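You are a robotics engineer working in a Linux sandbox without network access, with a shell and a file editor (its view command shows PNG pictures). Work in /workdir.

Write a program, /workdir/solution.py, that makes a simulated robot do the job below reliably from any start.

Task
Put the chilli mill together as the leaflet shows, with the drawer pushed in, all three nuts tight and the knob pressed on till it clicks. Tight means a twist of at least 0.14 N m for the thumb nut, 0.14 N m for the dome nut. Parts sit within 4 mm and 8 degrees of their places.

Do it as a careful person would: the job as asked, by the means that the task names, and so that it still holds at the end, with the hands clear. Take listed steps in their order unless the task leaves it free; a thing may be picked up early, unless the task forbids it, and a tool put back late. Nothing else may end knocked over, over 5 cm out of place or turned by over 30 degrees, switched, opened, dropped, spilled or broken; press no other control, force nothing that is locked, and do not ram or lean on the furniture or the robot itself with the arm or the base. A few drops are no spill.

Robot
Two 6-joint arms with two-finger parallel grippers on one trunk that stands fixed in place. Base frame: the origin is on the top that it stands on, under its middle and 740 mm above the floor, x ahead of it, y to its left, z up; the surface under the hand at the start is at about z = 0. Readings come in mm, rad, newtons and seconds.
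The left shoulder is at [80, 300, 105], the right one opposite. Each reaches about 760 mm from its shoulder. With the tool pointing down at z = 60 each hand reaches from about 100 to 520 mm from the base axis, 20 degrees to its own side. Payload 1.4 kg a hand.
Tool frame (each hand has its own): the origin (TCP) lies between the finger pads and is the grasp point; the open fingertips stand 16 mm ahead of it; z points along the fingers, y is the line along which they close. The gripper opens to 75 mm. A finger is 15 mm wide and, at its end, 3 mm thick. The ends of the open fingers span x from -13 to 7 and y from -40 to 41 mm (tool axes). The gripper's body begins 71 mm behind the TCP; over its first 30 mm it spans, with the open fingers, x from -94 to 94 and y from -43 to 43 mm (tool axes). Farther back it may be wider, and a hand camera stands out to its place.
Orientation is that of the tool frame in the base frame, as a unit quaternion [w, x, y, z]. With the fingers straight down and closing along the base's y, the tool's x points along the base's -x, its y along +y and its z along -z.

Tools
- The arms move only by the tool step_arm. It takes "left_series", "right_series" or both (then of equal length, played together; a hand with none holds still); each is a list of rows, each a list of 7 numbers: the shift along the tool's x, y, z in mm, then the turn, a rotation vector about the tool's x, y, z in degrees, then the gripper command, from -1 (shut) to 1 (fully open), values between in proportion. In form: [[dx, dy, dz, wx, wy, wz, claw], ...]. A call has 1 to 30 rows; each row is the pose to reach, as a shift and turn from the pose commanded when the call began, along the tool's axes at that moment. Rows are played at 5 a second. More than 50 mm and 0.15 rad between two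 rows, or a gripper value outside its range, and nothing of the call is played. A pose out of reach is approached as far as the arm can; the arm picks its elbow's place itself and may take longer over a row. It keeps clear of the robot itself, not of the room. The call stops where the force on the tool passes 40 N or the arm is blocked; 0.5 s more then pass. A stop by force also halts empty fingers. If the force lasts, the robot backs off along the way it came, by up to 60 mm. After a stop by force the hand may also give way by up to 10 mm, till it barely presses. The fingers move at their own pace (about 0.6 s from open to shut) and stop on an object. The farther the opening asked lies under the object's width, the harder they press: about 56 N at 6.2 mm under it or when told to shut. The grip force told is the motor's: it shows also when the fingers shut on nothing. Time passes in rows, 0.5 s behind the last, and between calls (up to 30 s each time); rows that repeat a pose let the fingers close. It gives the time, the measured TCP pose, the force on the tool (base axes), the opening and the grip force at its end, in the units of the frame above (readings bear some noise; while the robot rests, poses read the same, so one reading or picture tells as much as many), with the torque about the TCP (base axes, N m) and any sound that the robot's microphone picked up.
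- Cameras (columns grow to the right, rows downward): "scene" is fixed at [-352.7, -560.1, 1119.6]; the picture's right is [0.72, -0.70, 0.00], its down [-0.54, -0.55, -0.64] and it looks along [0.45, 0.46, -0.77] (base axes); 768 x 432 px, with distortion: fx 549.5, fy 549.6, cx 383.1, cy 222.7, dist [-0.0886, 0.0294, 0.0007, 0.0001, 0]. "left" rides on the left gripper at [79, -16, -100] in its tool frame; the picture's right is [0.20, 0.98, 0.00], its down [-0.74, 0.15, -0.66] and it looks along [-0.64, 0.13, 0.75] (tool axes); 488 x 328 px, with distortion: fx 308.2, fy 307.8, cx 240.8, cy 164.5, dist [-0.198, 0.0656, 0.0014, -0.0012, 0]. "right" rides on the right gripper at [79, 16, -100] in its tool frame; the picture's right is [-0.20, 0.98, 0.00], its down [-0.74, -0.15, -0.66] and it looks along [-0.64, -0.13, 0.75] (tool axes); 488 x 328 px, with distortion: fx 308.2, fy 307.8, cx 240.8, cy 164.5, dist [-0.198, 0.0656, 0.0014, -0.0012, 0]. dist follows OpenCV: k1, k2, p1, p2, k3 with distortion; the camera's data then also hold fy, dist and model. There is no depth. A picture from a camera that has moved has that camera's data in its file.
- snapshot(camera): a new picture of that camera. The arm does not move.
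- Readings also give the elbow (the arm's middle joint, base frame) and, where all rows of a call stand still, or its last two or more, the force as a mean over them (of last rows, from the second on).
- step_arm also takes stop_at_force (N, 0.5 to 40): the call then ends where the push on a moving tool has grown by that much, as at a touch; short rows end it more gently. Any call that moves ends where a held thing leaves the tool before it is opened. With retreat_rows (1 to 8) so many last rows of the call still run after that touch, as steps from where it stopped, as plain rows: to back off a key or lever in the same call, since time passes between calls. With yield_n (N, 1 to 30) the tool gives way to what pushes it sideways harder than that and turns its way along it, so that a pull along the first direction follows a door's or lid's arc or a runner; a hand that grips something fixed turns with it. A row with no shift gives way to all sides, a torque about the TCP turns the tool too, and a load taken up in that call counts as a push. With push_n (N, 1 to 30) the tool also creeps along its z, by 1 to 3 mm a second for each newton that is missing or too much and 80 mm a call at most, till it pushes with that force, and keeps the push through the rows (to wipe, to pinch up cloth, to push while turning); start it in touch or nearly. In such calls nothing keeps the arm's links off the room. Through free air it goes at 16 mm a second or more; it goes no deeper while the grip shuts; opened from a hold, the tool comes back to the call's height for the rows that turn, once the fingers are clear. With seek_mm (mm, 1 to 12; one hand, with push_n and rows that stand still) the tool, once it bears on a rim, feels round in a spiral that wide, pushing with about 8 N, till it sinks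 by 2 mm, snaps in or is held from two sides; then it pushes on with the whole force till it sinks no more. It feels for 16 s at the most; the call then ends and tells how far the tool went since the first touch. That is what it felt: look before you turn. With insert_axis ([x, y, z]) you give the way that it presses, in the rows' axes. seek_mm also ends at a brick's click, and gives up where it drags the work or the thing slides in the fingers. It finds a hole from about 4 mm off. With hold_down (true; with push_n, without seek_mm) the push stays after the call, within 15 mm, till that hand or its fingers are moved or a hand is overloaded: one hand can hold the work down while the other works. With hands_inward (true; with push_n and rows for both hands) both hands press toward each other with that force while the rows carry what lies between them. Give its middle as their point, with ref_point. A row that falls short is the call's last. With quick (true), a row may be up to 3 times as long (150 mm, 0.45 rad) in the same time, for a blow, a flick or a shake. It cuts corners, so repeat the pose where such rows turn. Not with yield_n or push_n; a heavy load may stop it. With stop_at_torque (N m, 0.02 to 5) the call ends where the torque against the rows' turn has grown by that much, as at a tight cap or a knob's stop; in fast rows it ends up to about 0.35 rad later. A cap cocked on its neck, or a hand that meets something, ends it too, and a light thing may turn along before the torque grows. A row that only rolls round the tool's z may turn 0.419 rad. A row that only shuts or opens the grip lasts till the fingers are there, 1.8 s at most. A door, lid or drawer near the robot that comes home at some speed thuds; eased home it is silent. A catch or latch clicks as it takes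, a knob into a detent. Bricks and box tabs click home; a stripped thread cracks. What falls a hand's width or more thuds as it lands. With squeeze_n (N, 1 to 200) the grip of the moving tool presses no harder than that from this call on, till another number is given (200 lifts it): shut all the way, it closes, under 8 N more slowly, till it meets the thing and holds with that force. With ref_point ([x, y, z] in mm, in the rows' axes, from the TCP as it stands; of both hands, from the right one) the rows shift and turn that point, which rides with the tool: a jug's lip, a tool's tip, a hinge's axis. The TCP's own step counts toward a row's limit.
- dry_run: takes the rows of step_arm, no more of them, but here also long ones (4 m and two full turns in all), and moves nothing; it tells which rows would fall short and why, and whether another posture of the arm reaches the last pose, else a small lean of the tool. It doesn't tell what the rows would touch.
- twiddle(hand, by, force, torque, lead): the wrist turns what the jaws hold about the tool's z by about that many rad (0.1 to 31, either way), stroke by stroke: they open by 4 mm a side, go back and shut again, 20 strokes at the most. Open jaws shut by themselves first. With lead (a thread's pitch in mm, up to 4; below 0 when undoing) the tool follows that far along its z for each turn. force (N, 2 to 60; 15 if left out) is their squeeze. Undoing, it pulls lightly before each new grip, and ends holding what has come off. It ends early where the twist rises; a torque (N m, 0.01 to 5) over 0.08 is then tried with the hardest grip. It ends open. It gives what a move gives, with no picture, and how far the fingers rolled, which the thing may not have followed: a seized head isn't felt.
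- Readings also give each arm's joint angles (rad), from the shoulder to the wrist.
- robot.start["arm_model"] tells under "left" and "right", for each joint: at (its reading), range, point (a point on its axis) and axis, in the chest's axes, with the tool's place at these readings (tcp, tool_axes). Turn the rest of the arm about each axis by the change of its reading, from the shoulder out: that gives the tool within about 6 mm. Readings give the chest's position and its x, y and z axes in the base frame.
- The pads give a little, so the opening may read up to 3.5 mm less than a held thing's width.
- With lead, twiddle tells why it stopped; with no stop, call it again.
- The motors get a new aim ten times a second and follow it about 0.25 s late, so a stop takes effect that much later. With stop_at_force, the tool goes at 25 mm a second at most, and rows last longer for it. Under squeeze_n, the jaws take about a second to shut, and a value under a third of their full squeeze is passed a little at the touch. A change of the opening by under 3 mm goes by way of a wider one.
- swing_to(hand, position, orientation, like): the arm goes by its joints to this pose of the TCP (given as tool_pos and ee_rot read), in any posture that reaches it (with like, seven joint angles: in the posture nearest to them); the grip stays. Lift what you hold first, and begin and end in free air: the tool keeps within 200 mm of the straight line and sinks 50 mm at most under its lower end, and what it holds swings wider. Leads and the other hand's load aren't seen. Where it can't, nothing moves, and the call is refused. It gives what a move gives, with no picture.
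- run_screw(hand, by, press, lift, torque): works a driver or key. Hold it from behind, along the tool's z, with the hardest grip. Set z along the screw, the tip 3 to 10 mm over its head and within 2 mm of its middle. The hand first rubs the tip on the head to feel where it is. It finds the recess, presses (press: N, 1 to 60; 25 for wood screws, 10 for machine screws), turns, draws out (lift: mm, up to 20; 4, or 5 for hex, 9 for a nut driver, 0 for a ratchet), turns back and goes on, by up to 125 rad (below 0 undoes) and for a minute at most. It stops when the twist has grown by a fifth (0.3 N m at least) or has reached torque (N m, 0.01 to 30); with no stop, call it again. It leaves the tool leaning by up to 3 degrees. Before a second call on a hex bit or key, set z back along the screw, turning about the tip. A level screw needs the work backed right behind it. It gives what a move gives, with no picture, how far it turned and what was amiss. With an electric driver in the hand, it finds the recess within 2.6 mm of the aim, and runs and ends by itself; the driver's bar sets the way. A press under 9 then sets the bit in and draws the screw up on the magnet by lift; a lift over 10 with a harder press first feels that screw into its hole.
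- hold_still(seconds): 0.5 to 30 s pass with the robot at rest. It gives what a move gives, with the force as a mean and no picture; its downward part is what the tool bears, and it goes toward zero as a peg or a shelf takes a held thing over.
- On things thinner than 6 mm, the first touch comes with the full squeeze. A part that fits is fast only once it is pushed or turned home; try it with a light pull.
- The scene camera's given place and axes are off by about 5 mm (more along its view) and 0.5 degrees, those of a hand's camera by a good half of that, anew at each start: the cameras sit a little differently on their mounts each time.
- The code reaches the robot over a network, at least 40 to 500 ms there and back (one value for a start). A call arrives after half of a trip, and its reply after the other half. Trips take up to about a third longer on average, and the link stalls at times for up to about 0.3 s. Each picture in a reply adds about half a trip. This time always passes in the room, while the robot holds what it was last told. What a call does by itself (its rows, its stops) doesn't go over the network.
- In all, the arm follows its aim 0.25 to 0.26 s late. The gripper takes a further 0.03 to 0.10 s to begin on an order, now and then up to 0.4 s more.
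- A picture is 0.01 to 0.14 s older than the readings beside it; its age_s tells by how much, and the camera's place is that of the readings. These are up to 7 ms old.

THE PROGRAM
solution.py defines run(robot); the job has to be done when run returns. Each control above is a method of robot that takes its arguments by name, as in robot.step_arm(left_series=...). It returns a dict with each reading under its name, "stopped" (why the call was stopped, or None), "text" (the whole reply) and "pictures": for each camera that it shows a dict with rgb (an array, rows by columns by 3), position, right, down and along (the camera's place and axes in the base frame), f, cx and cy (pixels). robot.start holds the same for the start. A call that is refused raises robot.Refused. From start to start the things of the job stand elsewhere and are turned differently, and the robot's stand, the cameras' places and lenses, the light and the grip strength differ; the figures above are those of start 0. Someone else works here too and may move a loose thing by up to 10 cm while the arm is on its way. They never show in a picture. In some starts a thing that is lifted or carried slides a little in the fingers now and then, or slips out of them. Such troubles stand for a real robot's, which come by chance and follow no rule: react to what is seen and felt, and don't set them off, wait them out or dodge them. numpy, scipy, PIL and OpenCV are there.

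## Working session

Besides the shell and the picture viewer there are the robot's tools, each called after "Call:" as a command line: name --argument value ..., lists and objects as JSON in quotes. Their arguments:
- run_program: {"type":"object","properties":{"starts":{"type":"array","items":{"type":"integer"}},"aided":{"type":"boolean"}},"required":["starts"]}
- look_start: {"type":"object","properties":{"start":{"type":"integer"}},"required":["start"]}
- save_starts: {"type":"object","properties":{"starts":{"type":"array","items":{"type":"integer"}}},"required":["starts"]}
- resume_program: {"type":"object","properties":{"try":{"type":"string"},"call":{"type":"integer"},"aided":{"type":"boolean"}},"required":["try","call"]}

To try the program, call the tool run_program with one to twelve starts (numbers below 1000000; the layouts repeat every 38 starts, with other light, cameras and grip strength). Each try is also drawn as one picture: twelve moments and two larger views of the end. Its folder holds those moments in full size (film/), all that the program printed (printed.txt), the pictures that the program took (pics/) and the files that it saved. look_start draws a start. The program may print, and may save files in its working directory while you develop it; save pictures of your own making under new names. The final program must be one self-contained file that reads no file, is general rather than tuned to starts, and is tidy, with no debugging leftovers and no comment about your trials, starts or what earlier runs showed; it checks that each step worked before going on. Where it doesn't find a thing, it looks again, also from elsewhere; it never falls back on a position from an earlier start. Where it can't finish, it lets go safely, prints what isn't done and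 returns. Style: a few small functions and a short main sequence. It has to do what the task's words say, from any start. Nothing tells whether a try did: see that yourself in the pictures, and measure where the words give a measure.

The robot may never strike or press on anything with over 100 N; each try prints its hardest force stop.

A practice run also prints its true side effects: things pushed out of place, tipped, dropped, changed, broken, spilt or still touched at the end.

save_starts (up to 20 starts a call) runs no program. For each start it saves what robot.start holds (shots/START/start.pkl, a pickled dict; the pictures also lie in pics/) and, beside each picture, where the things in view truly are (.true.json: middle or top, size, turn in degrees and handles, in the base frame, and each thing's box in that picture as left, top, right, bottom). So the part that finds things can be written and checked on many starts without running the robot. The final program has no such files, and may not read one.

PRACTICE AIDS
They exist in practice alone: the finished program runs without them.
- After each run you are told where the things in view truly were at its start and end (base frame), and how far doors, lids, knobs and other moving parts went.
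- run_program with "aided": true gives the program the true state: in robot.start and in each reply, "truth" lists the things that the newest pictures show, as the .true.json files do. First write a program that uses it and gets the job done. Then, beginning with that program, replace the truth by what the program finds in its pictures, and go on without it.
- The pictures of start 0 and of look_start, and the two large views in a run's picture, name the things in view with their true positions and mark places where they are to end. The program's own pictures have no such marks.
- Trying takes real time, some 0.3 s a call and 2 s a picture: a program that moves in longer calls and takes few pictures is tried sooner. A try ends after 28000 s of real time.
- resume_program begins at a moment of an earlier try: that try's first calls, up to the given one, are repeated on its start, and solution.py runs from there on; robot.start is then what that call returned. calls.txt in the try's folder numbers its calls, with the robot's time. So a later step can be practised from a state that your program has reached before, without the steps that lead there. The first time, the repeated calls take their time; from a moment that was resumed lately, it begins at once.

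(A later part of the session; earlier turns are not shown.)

```bash
cd /workdir; for s in 2 6 7 8 9 11 19 29 32 3 4 20; do r=runs/011_start$s; echo $r $(grep plan $r/out.txt); sed -E 's/ +/ /g; s/([0-9]\.[0-9])[0-9]/\1/g' $r/res.txt; grep TRUTH $r/out.txt | tail -1; done
```

```text
runs/011_start2 [12 20s] plan ['spindle'] -> left 0.0 tilt 15 az -80
hover [ 9.5 -0.1 6.8 -0.1 1.7] peck [ 9.4 -0.2 7.0 0.0 3.0] (read 7.6) wiggle [ 9.3 -0.3 6.9 0.0 2.9] (read 6.2)
hover [-3.5 -0.4 -0.7 1.3 0.9] peck [-3.4 -1.2 -1.0 1.6 0.7] (read -0.1) wiggle [-3.2 -1.2 -0.8 -0.2 0.7] (read -1.8)
hover [10.4 -0.7 6.7 -0.0 1.7] peck [10.3 -0.6 7.0 -0.0 3.1] (read 7.6) wiggle [10.3 -0.8 7.0 -0.1 3.1] (read 6.4)
hover [-1.0 1.1 -0.7 1.1 0.7] peck [-0.8 0.3 -1.0 1.2 0.5 ] (read 0.1) wiggle [-1.0 0.6 -0.5 -1.0 0.6] (read -1.5)
hover [ 8.7 -0.9 6.8 0.1 1.8] peck [ 8.7 -0.9 6.9 0.1 3.2] (read 7.6) wiggle [ 8.6 -1.3 6.7 -0.0 2.5] (read 6.5)
hover [ 6.4 -0.6 6.9 0.0 0.6] peck [ 6.4 -0.7 6.9 0.1 2.0] (read 7.5) wiggle [ 6.5 -0.9 6.7 -0.1 2.0] (read 6.4)
hover [ 9.7 -2.1 6.9 -0.0 2.1] peck [ 9.6 -2.1 7.1 0.1 3.9] (read 8.1) wiggle [ 9.5 -2.4 7.0 -0.0 2.8] (read 6.6)
hover [-2.8 0.8 -0.5 1.5 0.9] peck [-2.7 0.2 -0.8 1.8 0.7] (read 0.8) wiggle [-2.5 -0.3 -1.2 1.2 0.7] (read -1.4)
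hover [-1.6 2.6 4.9 -1.7 1.2] peck [-3.2 3.4 -0.2 -1.3 0.3] (read -0.8) wiggle [-3.2 3. -0.5 0.1 0.5] (read -1.1)
hover [ 7.8 -1.4 6.4 -0.5 1.5] peck [ 7.7 -1.5 6.5 -0.6 2.9 ] (read 7.7) wiggle [ 7.6 -1.7 6.5 -0.6 2.8] (read 5.8)
deep [ 7.6 -1.8 6.8 -0.4 4.0]
[105 172s]    TRUTH burr spindle [314.0, 10.0, 137.0] -93.00 1
runs/011_start6 [12 24s] plan ['spindle'] -> left 0.0 tilt 15 az -0
hover [0.9 2.2 5.5 0.7 0.5 ] peck [-1.0 4.7 -0.8 2.5 1.3] (read 0.2) wiggle [-1.3 4.3 -0.7 1.5 1.9] (read -1.1)
hover [-5.0 -1.3 8.0 0.8 0.3] peck [-6.9 -1.2 8.5 0.8 1.3] (read 8.9) wiggle [-5.9 -1.7 7.5 -1.2 1.7] (read 7.0)
hover [11.3 -2.7 8.1 -1.5 1.9 ] peck [11.5 -2.8 7.9 -1.6 3.1] (read 8.9) wiggle [11.5 -3.2 7.8 0.2 3.7] (read 7.1)
hover [10.0 -2.2 7.6 -0.3 2.3] peck [10.1 -2.3 7.6 -0.2 3.8] (read 9.0) wiggle [10.0 -2.5 7.4 0.2 3.4] (read 7.1)
hover [-5.2 -1. 5.3 -0.5 1.1] peck [-3.6 -0.8 0.3 0.0 1. ] (read 0.8) wiggle [-3.2 -0.8 0.5 0.4 0.5] (read -0.6)
hover [10.5 -1.3 7.1 -0.1 0.5] peck [12.0 -1.1 5.3 0.3 3.4] (read 8.9) wiggle [11.9 -1.1 4.8 0.3 3.9] (read 4.9)
hover [-4.1 -1.4 6.4 -0.8 0.5] peck [-7.2 -0.6 7.3 -1.5 1.4] (read 7.0) wiggle [-6.8 -0.6 7.1 -1.2 0.3] (read 6.5)
hover [-8.1 1.1 0.8 -0.3 1.4 ] peck [-8.8 1.0 0.3 -0.2 1.0] (read 2.1) wiggle [-8.9 1.1 -0.2 -0.1 1. ] (read -1.0)
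hover [9.4 0.1 5.8 0.2 1.5 ] peck [ 8.7 -0.1 5.4 0.2 2.5 ] (read 7.2) wiggle [ 8.6 -0.6 5.2 0.6 2.9] (read 5.2)
hover [-4.6 -0.1 5.3 -0.3 1.2] peck [-8.2 1.4 -0.0 -0.5 1.2] (read 0.7) wiggle [-8.1 1.1 -0.3 0.0 0.5] (read -1.0)
deep [-18.4 0.7 -6.3 -0.8 2.5]
[101 185s]    TRUTH burr spindle [266.0, 38.0, 96.0] 107.00 90
runs/011_start7 [12 20s] plan ['spindle'] -> left 0.1 tilt 22 az -90
hover [14.9 3.7 4.9 0.0 2.6] peck [16.4 -0.8 0.3 -0.0 3.1] (read 0.9) wiggle [15.0 0.3 -1.3 -0.1 2.5] (read -1.7)
hover [10.8 -4.6 6.4 -0.2 2.3] peck [14.0 -0.4 -8.1 -0.2 2.9] (read -7.2)
hover [-7.0 0.5 2.2 0.3 1.5] peck [-11.0 2.8 -1.7 -1.7 7.3] (read -4.9) wiggle [-7.6 7.7 -8.5 0.0 2.7] (read -9.0)
hover [1.6 0.5 4.9 0.3 0.0] peck [-3.0 6.1 -4.8 0.4 1.5 ] (read -4.5)
hover [ 5.1 -3.1 7.4 -0.2 1.2] peck [ 4.5 2.8 -6.7 0.1 1.2] (read -6.3)
hover [-0.8 0.0 5.7 0.1 0.6] peck [-3.8 1.6 -6.6 0.0 1.2] (read -6.3)
hover [-0.8 -3.0 3.7 0.0 0.6] peck [-5.4 -1.8 -5.4 0.0 2.1] (read -7.3)
hover [-1.3 5.4 5.0 0.5 4.1] peck [-1.8 3.3 -4.7 0.7 2.2] (read -6.1)
hover [-0.6 2.9 3. -0.2 2.9] peck [-4.0 1.2 -4.2 -0.6 0.8] (read -7.0)
hover [-0.0 -2.0 3.8 0.1 0.1] peck [-3.1 -1.4 -2.9 0.8 1.1] (read -5.3) wiggle [-2.2 0.9 -3.2 0.8 1. ] (read -5.5)
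deep [ -9.7 3.4 -22.0 0.2 2.0]
[93 124s]    TRUTH burr spindle [307.0, 53.0, 96.0] 2.00 90
runs/011_start8 [12 22s] plan ['burr ring'] -> right 0.3 tilt 15 az 90
hover [ 0.1 -1.8 5.4 -0.3 0.8 ] peck [ -1.0 -4.5 -13.4 0.6 0.8] (read -8.0)
hover [-3.3 1.7 4.1 0.3 0.4] peck [ -3.2 -10.4 -8.2 -0.4 2.8 ] (read -6.5)
hover [-1.4 -0.1 2.1 -0.1 0.3] peck [ -1.0 -4.2 -13.4 -0.0 0.3] (read -6.5)
hover [-0.9 1.6 7.2 0.3 0.8] peck [ -1.5 -5.4 -12.1 -0.3 0.8] (read -9.5)
hover [ 1.2 1.2 7.2 -0.2 0.4] peck [ -0.1 -1.0 -16.1 0.1 1.3] (read -7.5)
hover [-0.2 2.4 4.7 0.2 0.7] peck [ -0.9 -3.0 -13.7 0.3 0.6 ] (read -8.2)
hover [-0.5 -2.1 3.0 0.0 0.3] peck [ -1.0 -3.4 -13.0 0.2 0.8] (read -7.1)
hover [ 1. -0.4 0.7 -0.2 0.3] peck [ -0.4 -1.4 -15.2 0.5 1.9] (read -10.8)
hover [-4.8 1.0 4.8 0.0 0.4] peck [ -4.8 -10.7 -2.6 0.4 6.5] (read -10.4) wiggle [ -2.1 -4.1 -20.8 8.8 4.1] (read -24.5)
hover [-0.1 -0.0 4.2 -0.2 0.5] peck [ -1.7 -3.1 -13.3 -0.1 0.3] (read -9.0)
deep [ -1.7 -3. -13.4 -0.5 0.6]
[83 111s]    TRUTH spacer ring [430.0, 66.0, 16.0] 12.00 0
runs/011_start9 [12 21s] plan ['burr ring'] -> left 0.6 tilt 8 az -90
hover [170.6 226.1 122.9 51.9 30.6] peck [ -0.9 504. 44.9 108.4 40.1] (read 45.3) wiggle [158.7 226.3 122.4 53.4 29.9] (read 121.8)
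hover [168.7 223.3 123.0 51.3 30.9] peck [ -0.2 501.4 45.9 107.9 40.6] (read 46.2) wiggle [158.5 228.0 120.9 53.5 29.8] (read 121.1)
hover [172.5 225.0 121.5 51.2 30.8] peck [ 0.7 505.1 44.6 107.9 40.3] (read 45.0) wiggle [159.1 226.9 122.6 53.2 30.0] (read 122.3)
hover [174.5 225.8 124.7 51.1 31.5] peck [ 1.9 507.0 44.4 107.9 41.1] (read 45.1) wiggle [157.0 224.4 121.0 53.3 29.9] (read 121.2)
hover [175.0 221.3 127.5 51.1 31.9] peck [ 4.7 505.9 44.9 107.8 41.3] (read 45.4) wiggle [160.6 225.5 122.4 53.5 30.0] (read 121.9)
hover [171.5 221.6 124.4 51.0 31.2] peck [ 3.0 502.5 45.7 107.6 40.9] (read 46.2) wiggle [159.8 225.9 123.5 53.2 30.1 ] (read 123.6)
hover [171.6 223.5 124.7 50.9 31.1] peck [ 1.9 504.1 45.5 107.4 40.8] (read 45.7) wiggle [162.4 224.2 122.2 53.0 30.3] (read 122.3)
hover [171.3 223.8 124.8 50.8 31.5] peck [ 1.3 504.4 45.2 107.4 41.2] (read 45.4) wiggle [158.3 224.7 122.2 53.2 29.9] (read 122.0)
hover [170.4 224.4 123.5 50.9 31.3] peck [ 0.7 502.4 45.6 107.5 40.9] (read 45.8) wiggle [158.4 227.1 121.4 53.3 30.0] (read 120.7)
hover [170.5 225.7 122.9 50.9 31.1] peck [ -0.2 504.6 43.9 107.6 40.8] (read 44.1) wiggle [157.0 226.7 121.3 53.4 29.9] (read 121.0)
deep [ 98.4 226.6 88.0 52.2 20.6]
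[154 429s]    TRUTH spacer ring [323.0, 246.0, 16.0] -171.00 0
runs/011_start11 [12 24s] plan ['burr ring'] -> left 0.3 tilt 15 az -0
hover [-0.0 0.1 3.4 -0.4 0.9] peck [-1.9 0.9 -0.9 -0.0 1.8] (read -2.1) wiggle [-1.9 0.7 -0.7 0.4 0.6] (read -1.6)
hover [3.8 0.2 4.1 0.3 0.8] peck [ 1.8 1.4 -0.7 0.4 0.3] (read -1.1) wiggle [-1.7 3.2 -0.7 0.1 1.1 ] (read -1.5)
hover [ 1.0 -0.8 4.6 0.2 0.9] peck [-2.5 2.4 -0.5 0.0 0.3] (read -0.9) wiggle [-2.8 2.5 -0.6 -0.0 0.6] (read -1.4)
hover [-0.5 1.2 4.7 0.2 0.9 ] peck [-3.0 3. -0.8 0.1 1.2] (read -1.7) wiggle [-3.0 2.8 -0.7 -0.2 1.0] (read -1.5)
hover [ 2.0 -1.7 3.9 0.4 0.8] peck [-1.6 1.3 -0.6 0.2 0.7] (read -1.2) wiggle [-1.7 1.1 -0.5 -0.2 0.4] (read -1.0)
hover [4.0 0.2 2.9 0.2 0.8] peck [ 1.0 2.4 -0.6 0.2 0.4] (read -1.0) wiggle [-0.3 2.4 -0.6 -0.0 0.5] (read -1.0)
hover [ 2.5 -2.6 6.5 -0.0 2.6] peck [ 0.4 -0.5 -0.2 -0.0 0.8 ] (read 0.4) wiggle [-3.7 2.0 -0.7 -0.0 0.8] (read -1.1)
hover [-1.5 0.5 5.5 0.0 0.6] peck [-3.9 2.2 -0.7 -0.1 1.3] (read -1.6) wiggle [-3.7 2.1 -0.6 -0.1 0.7] (read -1.0)
hover [4.2 0.0 3.6 0.1 1.0] peck [ 1.0 2.4 -0.3 0.3 0.3 ] (read -0.7) wiggle [-3.5 2.0 -0.5 -0.2 0.6] (read -1.1)
hover [ 1.6 -0.1 3.1 0.1 0.7] peck [-1.8 2.3 -0.5 0.2 0.5] (read -1.0) wiggle [-2.1 1.0 -0.4 -0.0 0.6] (read -1.1)
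deep [-1.8 0.9 0.0 -0.1 0.9]
[110 198s]    TRUTH spacer ring [109.0, 65.0, 6.0] 60.00 0
runs/011_start19 [12 22s] plan ['hopper'] -> right 0.1 tilt 22 az 10
hover [ 0.4 -0.3 0.3 -0.6 0.9] peck [ -0.8 -0.6 -11.3 -0.4 1.5] (read -10.3)
hover [ 0.4 -1.3 0.8 -0.3 0.8] peck [ -0.8 -0.8 -11.1 -0.2 1.3] (read -11.3)
hover [ 0.3 -1.9 2.5 -0.2 0.7] peck [-0.7 -3.4 1.3 -0.1 0.2] (read 0.9) wiggle [ -1.2 -0.7 -11.1 -0.1 1.2] (read -10.9)
hover [-0.6 -2.3 4.9 -0.0 0.3] peck [-0.1 -1.1 -0.5 -0.2 0.2] (read -0.0) wiggle [ -1.1 -0.7 -15.0 -0.1 1.1] (read -14.8)
hover [-1.0 -1.1 2.8 0.5 0.7 ] peck [-0.8 -0.8 -7.9 0.5 1.0] (read -7.4)
hover [-1.0 -0.9 2.8 -0.3 0.1] peck [ -0.8 -0.8 -13.0 -0.4 0.5] (read -11.6)
hover [ 0.1 0.0 2.7 -0.2 0.0] peck [ -0.8 -0.8 -10.7 -0.2 0.8] (read -9.8)
hover [ 0.3 0.4 2.1 -0.1 0.1] peck [ -0.8 -0.8 -10.0 -0.2 0.9] (read -9.3)
hover [-3.6 1.9 1.7 0.0 0.1] peck [-2.7 1.3 1. -0.9 0.8] (read 0.9) wiggle [-3.2 1.0 0.5 -0.6 0.9] (read -0.0)
hover [1.4 2.0 0.7 0.0 0.4] peck [1.4 1.9 1.8 0.1 1.1] (read 2.0) wiggle [ 2.3 1.4 0.8 -0.5 0.1] (read 0.4)
deep [ 3.1 1.1 -0.7 0.1 5.1]
[91 137s]    TRUTH hopper lid [302.0, 171.0, 21.0] 92.00 0
runs/011_start29 [12 20s] plan ['hopper'] -> right 0.1 tilt 22 az 10
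hover [-0.8 -1.4 1.5 -0.1 1.6] peck [-1.2 -1.0 -8.8 -0.1 2.1 ] (read -9.0)
hover [-1.1 -1.0 -0.7 -0.2 0.4] peck [-1.1 -0.9 -8.3 -0.2 0.5] (read -8.0)
hover [-1.8 -5.3 4.2 0.0 0.5] peck [-2.6 -7.2 1.1 -0.0 0.1] (read 1.3) wiggle [ -1.6 -0.8 -13.6 0.0 0.2] (read -13.5)
hover [ 0.3 1.5 5.5 -0.1 0.0] peck [ -1.3 -0.8 -11.4 -0.2 1.0] (read -10.8)
hover [-0.4 0.1 6.8 0.2 0.3] peck [-2.8 -3.1 1.7 0.1 0.8] (read 1.9) wiggle [ -1.4 -0.8 -14.1 0.0 0.3] (read -14.0)
hover [-1.5 -0.6 6.2 0.1 0.7] peck [-3.6 -3.0 1.5 0.1 0.4] (read 1.7) wiggle [ -1.6 -0.8 -14.8 0.0 0.2] (read -14.5)
hover [-0.9 -0.3 5.8 -0.0 0.4] peck [-2.2 -2.5 0.8 -0.0 0.3 ] (read 1.3) wiggle [ -1.3 -0.8 -14.2 -0.0 0.5 ] (read -14.0)
hover [-1.4 -0.9 6.3 -0.1 0.6] peck [-2.7 -2.6 1.2 -0.1 0.3 ] (read 1.6) wiggle [ -1.7 -0.5 -14.7 0.1 0.3] (read -14.8)
hover [-0.2 -0.8 5.9 -0.1 0.8 ] peck [-1.6 -3.1 1.1 -0.2 0.5] (read 1.7) wiggle [ -1.8 -0.5 -14.2 0.1 0.5] (read -14.2)
hover [-1.8 -0.6 6.1 -0.0 0.8] peck [-3.4 -2.6 1.1 -0.0 0.5 ] (read 1.3) wiggle [ -0.8 -0.9 -14.0 -0.3 0.5] (read -13.9)
deep [ -0.8 -1.0 -17.0 0.1 0.9]
[87 129s]    TRUTH hopper lid [144.0, 208.0, 11.0] 178.00 0
runs/011_start32 [12 21s] plan ['hopper'] -> left 0.1 tilt 22 az -30
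hover [0.8 0.7 1.4 0.0 0.8] peck [ 0.4 1.6 -7.7 0.0 0.9] (read -7.3)
hover [0.1 1.4 3.0 0.1 0.3] peck [-0.3 2.2 -7.8 0.1 0.5] (read -7.8)
hover [-0.0 -0.0 2.1 -0.3 0.1] peck [ -0.9 1.5 -10.2 -0.4 0.3] (read -9.8)
hover [2.5 0.9 4.5 0.4 0.0] peck [ 1.5 1.7 -7.5 0.4 0.3 ] (read -7.3)
hover [ 0.8 -0.0 2.2 0.1 0.1] peck [ 0.5 0.5 -7.6 0.1 0.2] (read -7.7)
hover [-0.0 1.8 3.3 0.0 0.0] peck [-0.4 2.5 -5.6 0.1 0.1] (read -5.4)
hover [3.1 1.6 5.4 0.1 0.2] peck [ 2.6 2.4 -7.4 0.1 0.3] (read -7.1)
hover [1.5 1.9 4.7 0.4 0.0] peck [ 0.8 2.9 -6.9 0.4 0.2] (read -6.5)
hover [2.6 0.0 3. 0.2 0.4] peck [ 1.5 1.2 -9.1 0.2 0.3] (read -8.5)
hover [1.8 0.0 4.7 0.3 0.1] peck [ 1.7 0.3 -6.6 0.3 0.1] (read -5.9)
deep [ 0.0 0.6 -32.2 0.1 0.6]
[85 105s]    TRUTH hopper lid [184.0, 160.0, 21.0] 156.00 0
runs/011_start3 [12 21s] plan ['thumb nut'] -> left 0.0 tilt 8 az -70
hover [-1.5 2.3 0.3 0.0 0.8] peck [-0.7 1.6 -4.9 -0.5 0.8] (read -4.2)
hover [-2.5 2.7 1.6 0.1 0.8] peck [-0.7 1.6 -4.9 0. 0.6] (read -4.8)
hover [-1.1 0.4 2.1 0.1 0.2] peck [-0.6 1.5 -5.0 -0.1 0.5] (read -4.5)
hover [-0.7 0.4 3.3 0.0 0.7] peck [-0.5 1.6 -5.0 -0.2 0.8] (read -4.9)
hover [-0.6 -0.4 1.7 -0.2 0.4] peck [-2.1 -0.5 1.6 -0.3 0.5] (read 1.0) wiggle [-0.6 1.6 -5.0 -0.4 0.6] (read -5.5)
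hover [-0.4 -0.7 2.9 -0.1 0.5] peck [-0.7 1.6 -4.8 -0.2 0.8] (read -5.0)
hover [-0.0 -0.6 4.2 0.3 0.3] peck [-0.6 1.6 -4.9 0. 0.7] (read -4.6)
hover [-1.1 -0.3 1.9 -0.0 0.3] peck [-0.6 1.7 -4.9 -0.3 0.7] (read -4.9)
hover [ 1.0 -0.9 4.1 -0.0 1.2] peck [-0.6 1.6 -5.0 -0.3 0.5] (read -5.1)
hover [ 1.9 -0.6 4.9 0.2 1.1] peck [-0.7 1.7 -4.8 0.0 0.6] (read -4.6)
deep [-0.4 1.6 -5.2 -0.3 0.9]
[84 106s]    TRUTH dome nut [142.0, -85.0, 10.0] 4.00 0
runs/011_start4 [12 22s] plan ['thumb nut'] -> left 0.0 tilt 8 az -0
hover [-0.2 2.3 2.1 0.5 0.2] peck [-2.4 2.5 0.3 0.2 0.3] (read 0.4) wiggle [-2.1 2.0 0.5 0.2 1.2] (read 0.2)
hover [1.4 0.6 3.0 0.0 0.3] peck [-0.8 -0.2 -6.1 -0.0 0.2] (read -5.8)
hover [-0.3 0.7 2.6 -0.3 0.2] peck [-0.9 -0.2 -6.0 -0.5 0.2] (read -5.9)
hover [ 0.6 0.8 2.4 -0.4 0.4] peck [-0.9 -0.2 -5.9 -0.4 0.2] (read -5.7)
hover [-0.0 -0.5 4.5 -0.0 0.4] peck [-0.8 -0.1 -6.1 -0.1 0.2] (read -6.3)
hover [1.0 3.4 2.4 0.0 0.4] peck [-0.8 4.0 0.2 -0.0 0.4] (read 0.5) wiggle [-0.8 3.4 0.4 0.2 1.6] (read 0.4)
hover [ 0.5 -0.7 4.2 -0.2 0.1] peck [-0.7 -0.1 -6.2 -0.1 0.1 ] (read -5.7)
hover [-0.6 -0.1 3.7 -0.0 0.8] peck [-0.5 -0.1 -4.6 -0.2 0.4] (read -6.3)
hover [0.7 2.3 3.3 0.2 0.1] peck [-1.2 3.1 0.2 0.2 0.1] (read 0.3) wiggle [-0. 2.1 0.5 0.2 1.6] (read 0.3)
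hover [-0.2 0.4 3.4 0.2 0.0] peck [-0.6 -0.2 -6.2 0.2 0.1] (read -5.8)
deep [-0.8 -0.3 -6.1 0.0 0.4]
[83 121s]    TRUTH dome nut [125.0, -10.0, 10.0] -137.00 0
runs/011_start20 [12 26s] plan ['thumb nut'] -> right 0.1 tilt 22 az 40
hover [-1.1 0.9 1.7 -0.1 0.2] peck [-0.8 -0.3 -6.5 -0.4 0.3] (read -5.3)
hover [-0.0 -0.9 7.9 -0. 0.6] peck [-1.3 -2.7 -0.0 -0.1 1.2] (read 0.8) wiggle [ 3.4 3.4 0.0 -0.1 1.2] (read -0.3)
hover [-1.3 -3.0 4.6 0.4 0.4] peck [-2.2 -4.6 0.1 0.4 0.3] (read 0.9) wiggle [ 1.0 1.1 -0.7 -0.2 0.6] (read -0.9)
hover [0.2 0.4 5.2 0.0 1.0] peck [-0.6 -0.2 -6.6 -0.1 0.0] (read -5.4)
hover [ 1.8 -0.4 4.4 -0.2 1.2] peck [-0.7 -0.3 -6.5 -0.1 0.2] (read -5.4)
hover [-0.9 -2.0 -0.6 -0.1 0.3] peck [-0.5 -0.2 -6.7 -0.2 0.1 ] (read -5.4)
hover [-0.4 -1.3 3.9 0.3 0.8] peck [-0.5 -0.1 -6.7 0.0 0.2] (read -5.6)
hover [ 0.2 3.3 7.7 -0.0 2.1 ] peck [-0.8 -0.3 -6.5 -0.1 0.1] (read -6.1)
hover [-0.7 -1.2 -1.4 -0.3 0.2] peck [-0.6 -0.1 -6.7 -0.4 0.1] (read -5.3)
hover [-0.6 -0.6 3.0 0.1 0.9] peck [-0.4 -0.0 -6.8 0.0 0.2] (read -5.7)
deep [-0.7 -0.0 -6.7 -0.0 0.5]
[96 164s]    TRUTH dome nut [432.0, -103.0, 20.0] -59.00 0
```

```bash
cd /workdir; ls; ls dev dev/src runs; wc -l dev/src/*.py dev/*.py; cat dev/src/10_geometry.py dev/src/20_shapes.py
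```

```text
dev
pics
runs
shots
solution.py
start0
dev:
__pycache__
build.py
bundle.py
cams.pkl
case.py
eng.py
exp.py
harness.py
kin.py
mill.py
mont.py
ov.py
parts.py
rec.py
src
tab.py
truth.py

dev/src:
10_geometry.py
20_shapes.py
30_vision.py
40_arm.py
50_plan.py
70_skills.py

runs:
003_start0
004_start3
005_start3
006_start3
007_start3
008_start2
008_start3
009_start3
010_start2
010_start3
010_start41
011_start11
011_start19
011_start2
011_start20
011_start29
011_start3
011_start32
011_start4
011_start6
011_start7
011_start8
011_start9
    67 dev/src/10_geometry.py
   179 dev/src/20_shapes.py
   161 dev/src/30_vision.py
   253 dev/src/40_arm.py
   118 dev/src/50_plan.py
    71 dev/src/70_skills.py
     2 dev/build.py
    65 dev/bundle.py
    49 dev/case.py
    67 dev/eng.py
    20 dev/exp.py
   106 dev/harness.py
    48 dev/kin.py
   847 dev/mill.py
    11 dev/mont.py
    17 dev/ov.py
    51 dev/parts.py
    20 dev/rec.py
    11 dev/tab.py
    21 dev/truth.py
  2184 total
"""Puts the chilli mill together as its leaflet shows.

Lengths are in mm and poses are 4 x 4 matrices. A twist is a shift followed by a rotation vector
in degrees, like a row of step_arm. Things are located by fitting their edges to the pictures.
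"""
from dataclasses import dataclass, field
from functools import cache, cached_property

import cv2
import numpy as np
from numpy.linalg import inv, norm
from scipy.spatial.transform import Rotation


class Trouble(Exception):
    """A step did not work."""


# ---------------------------------------------------------------- geometry

def unit(v):
    return v / np.maximum(norm(v, axis=-1, keepdims=True), 1e-9)


def frame(axes, origin):
    pose = np.zeros(np.shape(axes)[:-2] + (4, 4))
    pose[..., :3, :3], pose[..., :3, 3], pose[..., 3, 3] = axes, origin, 1
    return pose


def twist(x):
    x = np.asarray(x, float)
    axes = Rotation.from_rotvec(x.reshape(-1, 6)[:, 3:], degrees=True).as_matrix()
    return frame(axes.reshape(x.shape[:-1] + (3, 3)), x[..., :3])


def untwist(pose):
    turn = Rotation.from_matrix(pose[..., :3, :3].reshape(-1, 3, 3)).as_rotvec(degrees=True)
    return np.concatenate([pose[..., :3, 3], turn.reshape(pose.shape[:-2] + (3,))], -1)


def move(x=0, y=0, z=0, roll=0, pitch=0, yaw=0):
    """The pose of a twist; arrays give an array of poses."""
    return twist(np.stack(np.broadcast_arrays(x, y, z, roll, pitch, yaw), -1))


def apply(pose, points):
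    return points @ np.swapaxes(pose[..., :3, :3], -1, -2) + pose[..., None, :3, 3]


def spread(*sigmas):
    return np.diag(np.square(sigmas, dtype=float))


def lean(pose):
    """Degrees between a pose's z and the vertical."""
    return np.degrees(np.arccos(np.clip(pose[..., 2, 2], -1, 1)))


def heading(pose):
    return np.degrees(np.arctan2(pose[..., 1, 0] - pose[..., 0, 1], pose[..., 0, 0] + pose[..., 1, 1]))


def wrap(angle, period=360):
    return (angle + period / 2) % period - period / 2


# ---------------------------------------------------------------- shapes

def lathe(*profile, at=(0, 0, 0), sides=32):
    """A solid of revolution from (radius, height) pairs; six sides give a hexagon by its flats."""
    angle = np.arange(sides) * 2 * np.pi / sides
    grow = 1 / np.cos(np.pi / sides) ** (1 if sides == 6 else 0.6)
    ring = grow * np.c_[np.cos(angle), np.sin(angle), 0 * angle]
    return np.array([r * ring + (0, 0, z) for r, z in profile]) + at


def tube(inner, outer, z0, z1, **options):
    return lathe((inner, z0), (outer, z0), (outer, z1), (inner, z1), (inner, z0), **options)


def loft(*rectangles):
    """A solid through rectangles given as (x0, x1, y0, y1, z)."""
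    return np.array([[(x0, y0, z), (x1, y0, z), (x1, y1, z), (x0, y1, z)]
                     for x0, x1, y0, y1, z in rectangles], float)


def box(x0, x1, y0, y1, z0, z1):
    middle = ((x0 + x1) / 2,) * 2 + ((y0 + y1) / 2,) * 2
    return loft((*middle, z0), (x0, x1, y0, y1, z0), (x0, x1, y0, y1, z1), (*middle, z1))


def mouth(radius, z, **options):
    """The rim of a hole in a flat top."""
    return lathe((radius + 1, z + 0.02), (radius, z + 0.02), (radius, z - 0.5), **options)


def along_x(solid):
    return solid[..., [2, 0, 1]]


def hidden(points, faces):
    """Which points lie behind one of the faces, seen from the origin."""
    normal = np.cross(faces[:, 2] - faces[:, 0], faces[:, 3] - faces[:, 1])
    depth = (normal * faces[:, 0]).sum(1)
    front = depth < -1e-6
    faces, normal, depth = faces[front], normal[front], depth[front]
    ray = unit(points)
    behind = (points - 0.7 * ray) @ normal.T < depth
    for k in range(4):
        behind &= ray @ np.cross(faces[:, k], faces[:, k - 1]).T >= -1e-9
    return behind.any(1)


class Shape:
    """Solids as faces that hide, edge pieces that show and rounded blocks to keep clear of."""

    def __init__(self, *solids, step=1.5):
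        faces, edges = [], []
        for rings in solids:
            onward = np.roll(rings, -1, 1)
            quads = np.stack([rings[:-1], onward[:-1], onward[1:], rings[1:]], 2)
            normal = unit(np.cross(quads[:, :, 2] - quads[:, :, 0], quads[:, :, 3] - quads[:, :, 1]))
            faces.append(quads.reshape(-1, 4, 3))
            edges.append(np.stack([rings[:-1], rings[1:], normal, np.roll(normal, 1, 1)], 2).reshape(-1, 4, 3))
            n = len(normal) - (not np.allclose(rings[0], rings[-1]))
            edges.append(np.stack([rings[1:], onward[1:], normal, np.roll(normal, -1, 0)], 2)[:n].reshape(-1, 4, 3))
        self.faces = np.concatenate(faces)
        start, end, left, right = np.concatenate(edges).transpose(1, 0, 2)
        bend = (left * right).sum(1)
        count = np.ceil(norm(end - start, axis=1) / step - 1e-3).astype(int) * (bend < 0.9999)
        edge = np.repeat(np.arange(len(count)), count)
        self.pieces = (end - start)[edge] / count[edge, None]
        rank = np.arange(len(edge)) - (np.cumsum(count) - count)[edge]
        self.points = start[edge] + (rank[:, None] + 0.5) * self.pieces
        self.normals, self.sharp = np.stack([left[edge], right[edge]]), bend[edge] < 0.8
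        low, high = (np.array([end(s, axis=(0, 1)) for s in solids]) for end in (np.min, np.max))
        round_ = np.array([s.shape[1] > 4 and np.ptp(s[0, :, 2]) == np.ptp(s[1, :, 2]) == 0 for s in solids])
        self.blocks = (low + high) / 2, (high - low) / 2, round_ * (high - low)[:, 1] / 2
        self.middle = (low.min(0) + high.max(0)) / 2
        self.radius = norm(self.points - self.middle, axis=1).max()

    def outline(self, eye):
        """Indices of the edge pieces that show from eye."""
        facing = (self.normals * unit(eye - self.points)).sum(2)
        rim = (facing[0] > 0) != (facing[1] > 0)
        index = np.flatnonzero(rim | self.sharp & (facing > 0.05).all(0))
        return index[~hidden(self.points[index] - eye, self.faces - eye)]

    def distance(self, points):
        """Signed distance of points from the blocks."""
        nearest = np.inf
        for middle, half, corner in zip(*self.blocks):
            x, y, z = (abs(points[..., k] - middle[k]) - half[k] for k in range(3))
            flat = corner_distance(x + corner, y + corner) - corner
            nearest = np.minimum(nearest, corner_distance(flat, z))
        return nearest


def corner_distance(a, b):
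    return np.sqrt(np.maximum(a, 0) ** 2 + np.maximum(b, 0) ** 2) + np.minimum(np.maximum(a, b), 0)


def case_shape():
    plate = loft((-54, 54, -79, 79, 72.3), (-55.4, 55.4, -80.8, 80.8, 72.3), (-55.4, 55.4, -80.8, 80.8, 79.5),
                 (-18.7, 18.7, -18.7, 18.7, 79.5), (-18.7, 18.7, -18.7, 18.7, 72.3), (0, 0, 0, 0, 72.3))
    body = along_x(loft((-29.3, 29.3, 22, 60.3, 35), (-29.3, 29.3, 22, 60.3, -54.8),
                        (-79.5, 79.5, 21.99, 72.29, -54.8), (-79.5, 79.5, 21.99, 72.29, 54.8), (0, 0, 50, 50, 54.8)))
    plinth = loft(*[(d - 76, 64 - d, d - 90, 90 - d, z) for d, z in
                    [(9, 0), (3, 0), (0.9, 0.9), (0, 3), (0, 4.5), (0.9, 6.6), (3, 7.5), (20, 7.5)]])
    studs = [lathe((3.9, 79.51), (2.9, 79.51), (2.9, 97), (1.9, 98), (0, 98), at=(0, y, 0), sides=16) for y in (66, -66)]
    return Shape(plate, body, box(-73.5, 54.8, -79.5, 79.5, 7.5, 22), plinth, *studs, mouth(14.3, 72.3), step=3)


def drawer_shape():
    tray = loft((0, 0, 0, 0, 0), (-25, 65, -28, 28, 0), (-25, 65, -28, 28, 36), (-24.9, 61, -24, 24, 36),
                (-24.9, 61, -24, 24, 5), (0, 0, 0, 0, 5))
    pull = along_x(lathe((0, -53.7), (6.7, -53.7), (8.7, -51.7), (8.7, -42.8), (4.6, -42.8), (4.6, -32.5), sides=20))
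    return Shape(tray, box(-32.5, -25, -33, 33, 0, 41), pull + (0, 0, 22.5), step=2.5)


def finger_shape(side):
    return Shape(loft(*[(x0, x1, *sorted((side * y0, side * y1)), z) for x0, x1, y0, y1, z in [
        (0, 0, 9, 9, -62), (-71.9, 6.6, 3.7, 27.7, -62), (-28.7, 6.7, 0.57, 7.2, -13),
        (-5.2, 6.5, -0.3, 2.6, 13.6), (0, 0, 1, 1, 13.6)]]))


CASE = case_shape()
BOARD = Shape(box(-160, 160, -380, 380, 0, 10), step=8)
FINGERS = {side: finger_shape(side) for side in (1, -1)}
PALM = Shape(box(-94, 12, -50, 50, -82, -58), step=50)
HAND = Shape(box(-94, 12, -65, 65, -105, 16), box(-90, 0, -45, 45, -260, -105), box(0, 96, -34, 34, -135, -82), step=50)
LINK = Shape(box(-40, 300, -45, 45, -45, 45), step=50)
ARM_FOOT = Shape(box(-38, 38, -102, 102, 0, 22), box(-45, 45, -45, 45, 0, 75), step=50)
MAST_FOOT = Shape(lathe((0, 0), (52, 0), (52, 35), (0, 35)), lathe((0, 35), (36, 35), (36, 120), (0, 120)), step=50)
MAST = Shape(lathe((0, 0), (34, 0), (34, 600), (0, 600)), step=50)
LEAFLET_ROOM = Shape(box(0, 120, -310, 310, 0, 290), step=50)


@dataclass(frozen=True, eq=False)
class Kind:
    """A kind of part. Its frame is upright as fitted, with z through the place where it is gripped."""
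    name: str
    shape: Shape
    symmetry: int           # yaws that look alike
    width: float            # between the fingers
    heights: tuple          # of the finger pads
    grip_step: int = 10     # degrees between the directions it can be gripped from


DRAWER = Kind('drawer', drawer_shape(), 1, 56, (22, 28), 180)
SPINDLE = Kind('spindle', Shape(
    lathe((0, 0), (14, 0), (14, 5), (6.5, 22), (0, 22)), lathe((6, 22), (6, 99.2), (5.4, 99.8), (0, 99.8)),
    lathe((4, 99.8), (4, 109.5), (0, 109.5), sides=6),
    lathe((3, 109.5), (3, 121), (2, 122), (0, 122), sides=16)), 6, 12, (54, 64))
RING = Kind('burr ring', Shape(box(-18, 18, -18, 18, 0, 17.5), mouth(14.5, 17.5)), 4, 36, (14, 16), 90)
HOPPER = Kind('hopper', Shape(
    lathe((0, 0), (29, 0), (29, 58.3), (26.6, 58.3), (25.6, 25), (0, 25)), box(-8.7, 8.7, -61, 61, 0, 4.29),
    *[tube(3.3, 11, 0, 4.3, at=(0, y, 0), sides=20) for y in (66, -66)], step=2), 2, 58, (42, 48))
NUT = Kind('thumb nut', Shape(lathe((3, 0), (7.7, 0), (7.7, 5.1)), tube(3, 12.25, 5.1, 15.1)), 36, 24.5, (10, 12))
LID = Kind('lid', Shape(tube(6.5, 26, 0, 5), tube(6.5, 29.7, 5, 7),
                        lathe((13, 7.01), (12.1, 7.01), (12.1, 20.3), (6.5, 20.3), (6.5, 7))), 36, 24.2, (16, 18))
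SPACER = Kind('spacer ring', Shape(tube(6.5, 16.6, 0, 10.6)), 36, 33.2, (7.5, 9))
CRANK = Kind('crank', Shape(
    lathe((0, 0), (10.8, 0), (10.8, 11.4), (0, 11.4)), mouth(4.25, 11.4, sides=6),
    box(-6.8, 6.8, -86, -5, 0.01, 5.3),
    lathe((4.9, 5.31), (3.9, 5.31), (3.9, 25.2), (2.9, 26.2), (0, 26.2), at=(0, -78.5, 0), sides=16)), 1, 21.6, (8, 9.5))
DOME = Kind('dome nut', Shape(lathe((0, 0), (12.4, 0), (12.4, 13), (9.7, 17.4), (4.65, 20), (0, 20.2))), 36, 24.8, (8, 10))
KNOB = Kind('knob', Shape(lathe((0, 0), (9.6, 0), (11.75, 12), (14.07, 23), (13.8, 28.6), (10.4, 34.1), (0, 35.1))),
            36, 28, (23, 26))


@dataclass(eq=False)
class Thing:
    shape: Shape
    pose: np.ndarray
    kind: Kind = None

    @property
    def middle(self):
        return apply(self.pose, self.shape.middle)[0]

    def distance(self, points):
        return self.shape.distance((points - self.pose[:3, 3]) @ self.pose[:3, :3])
```

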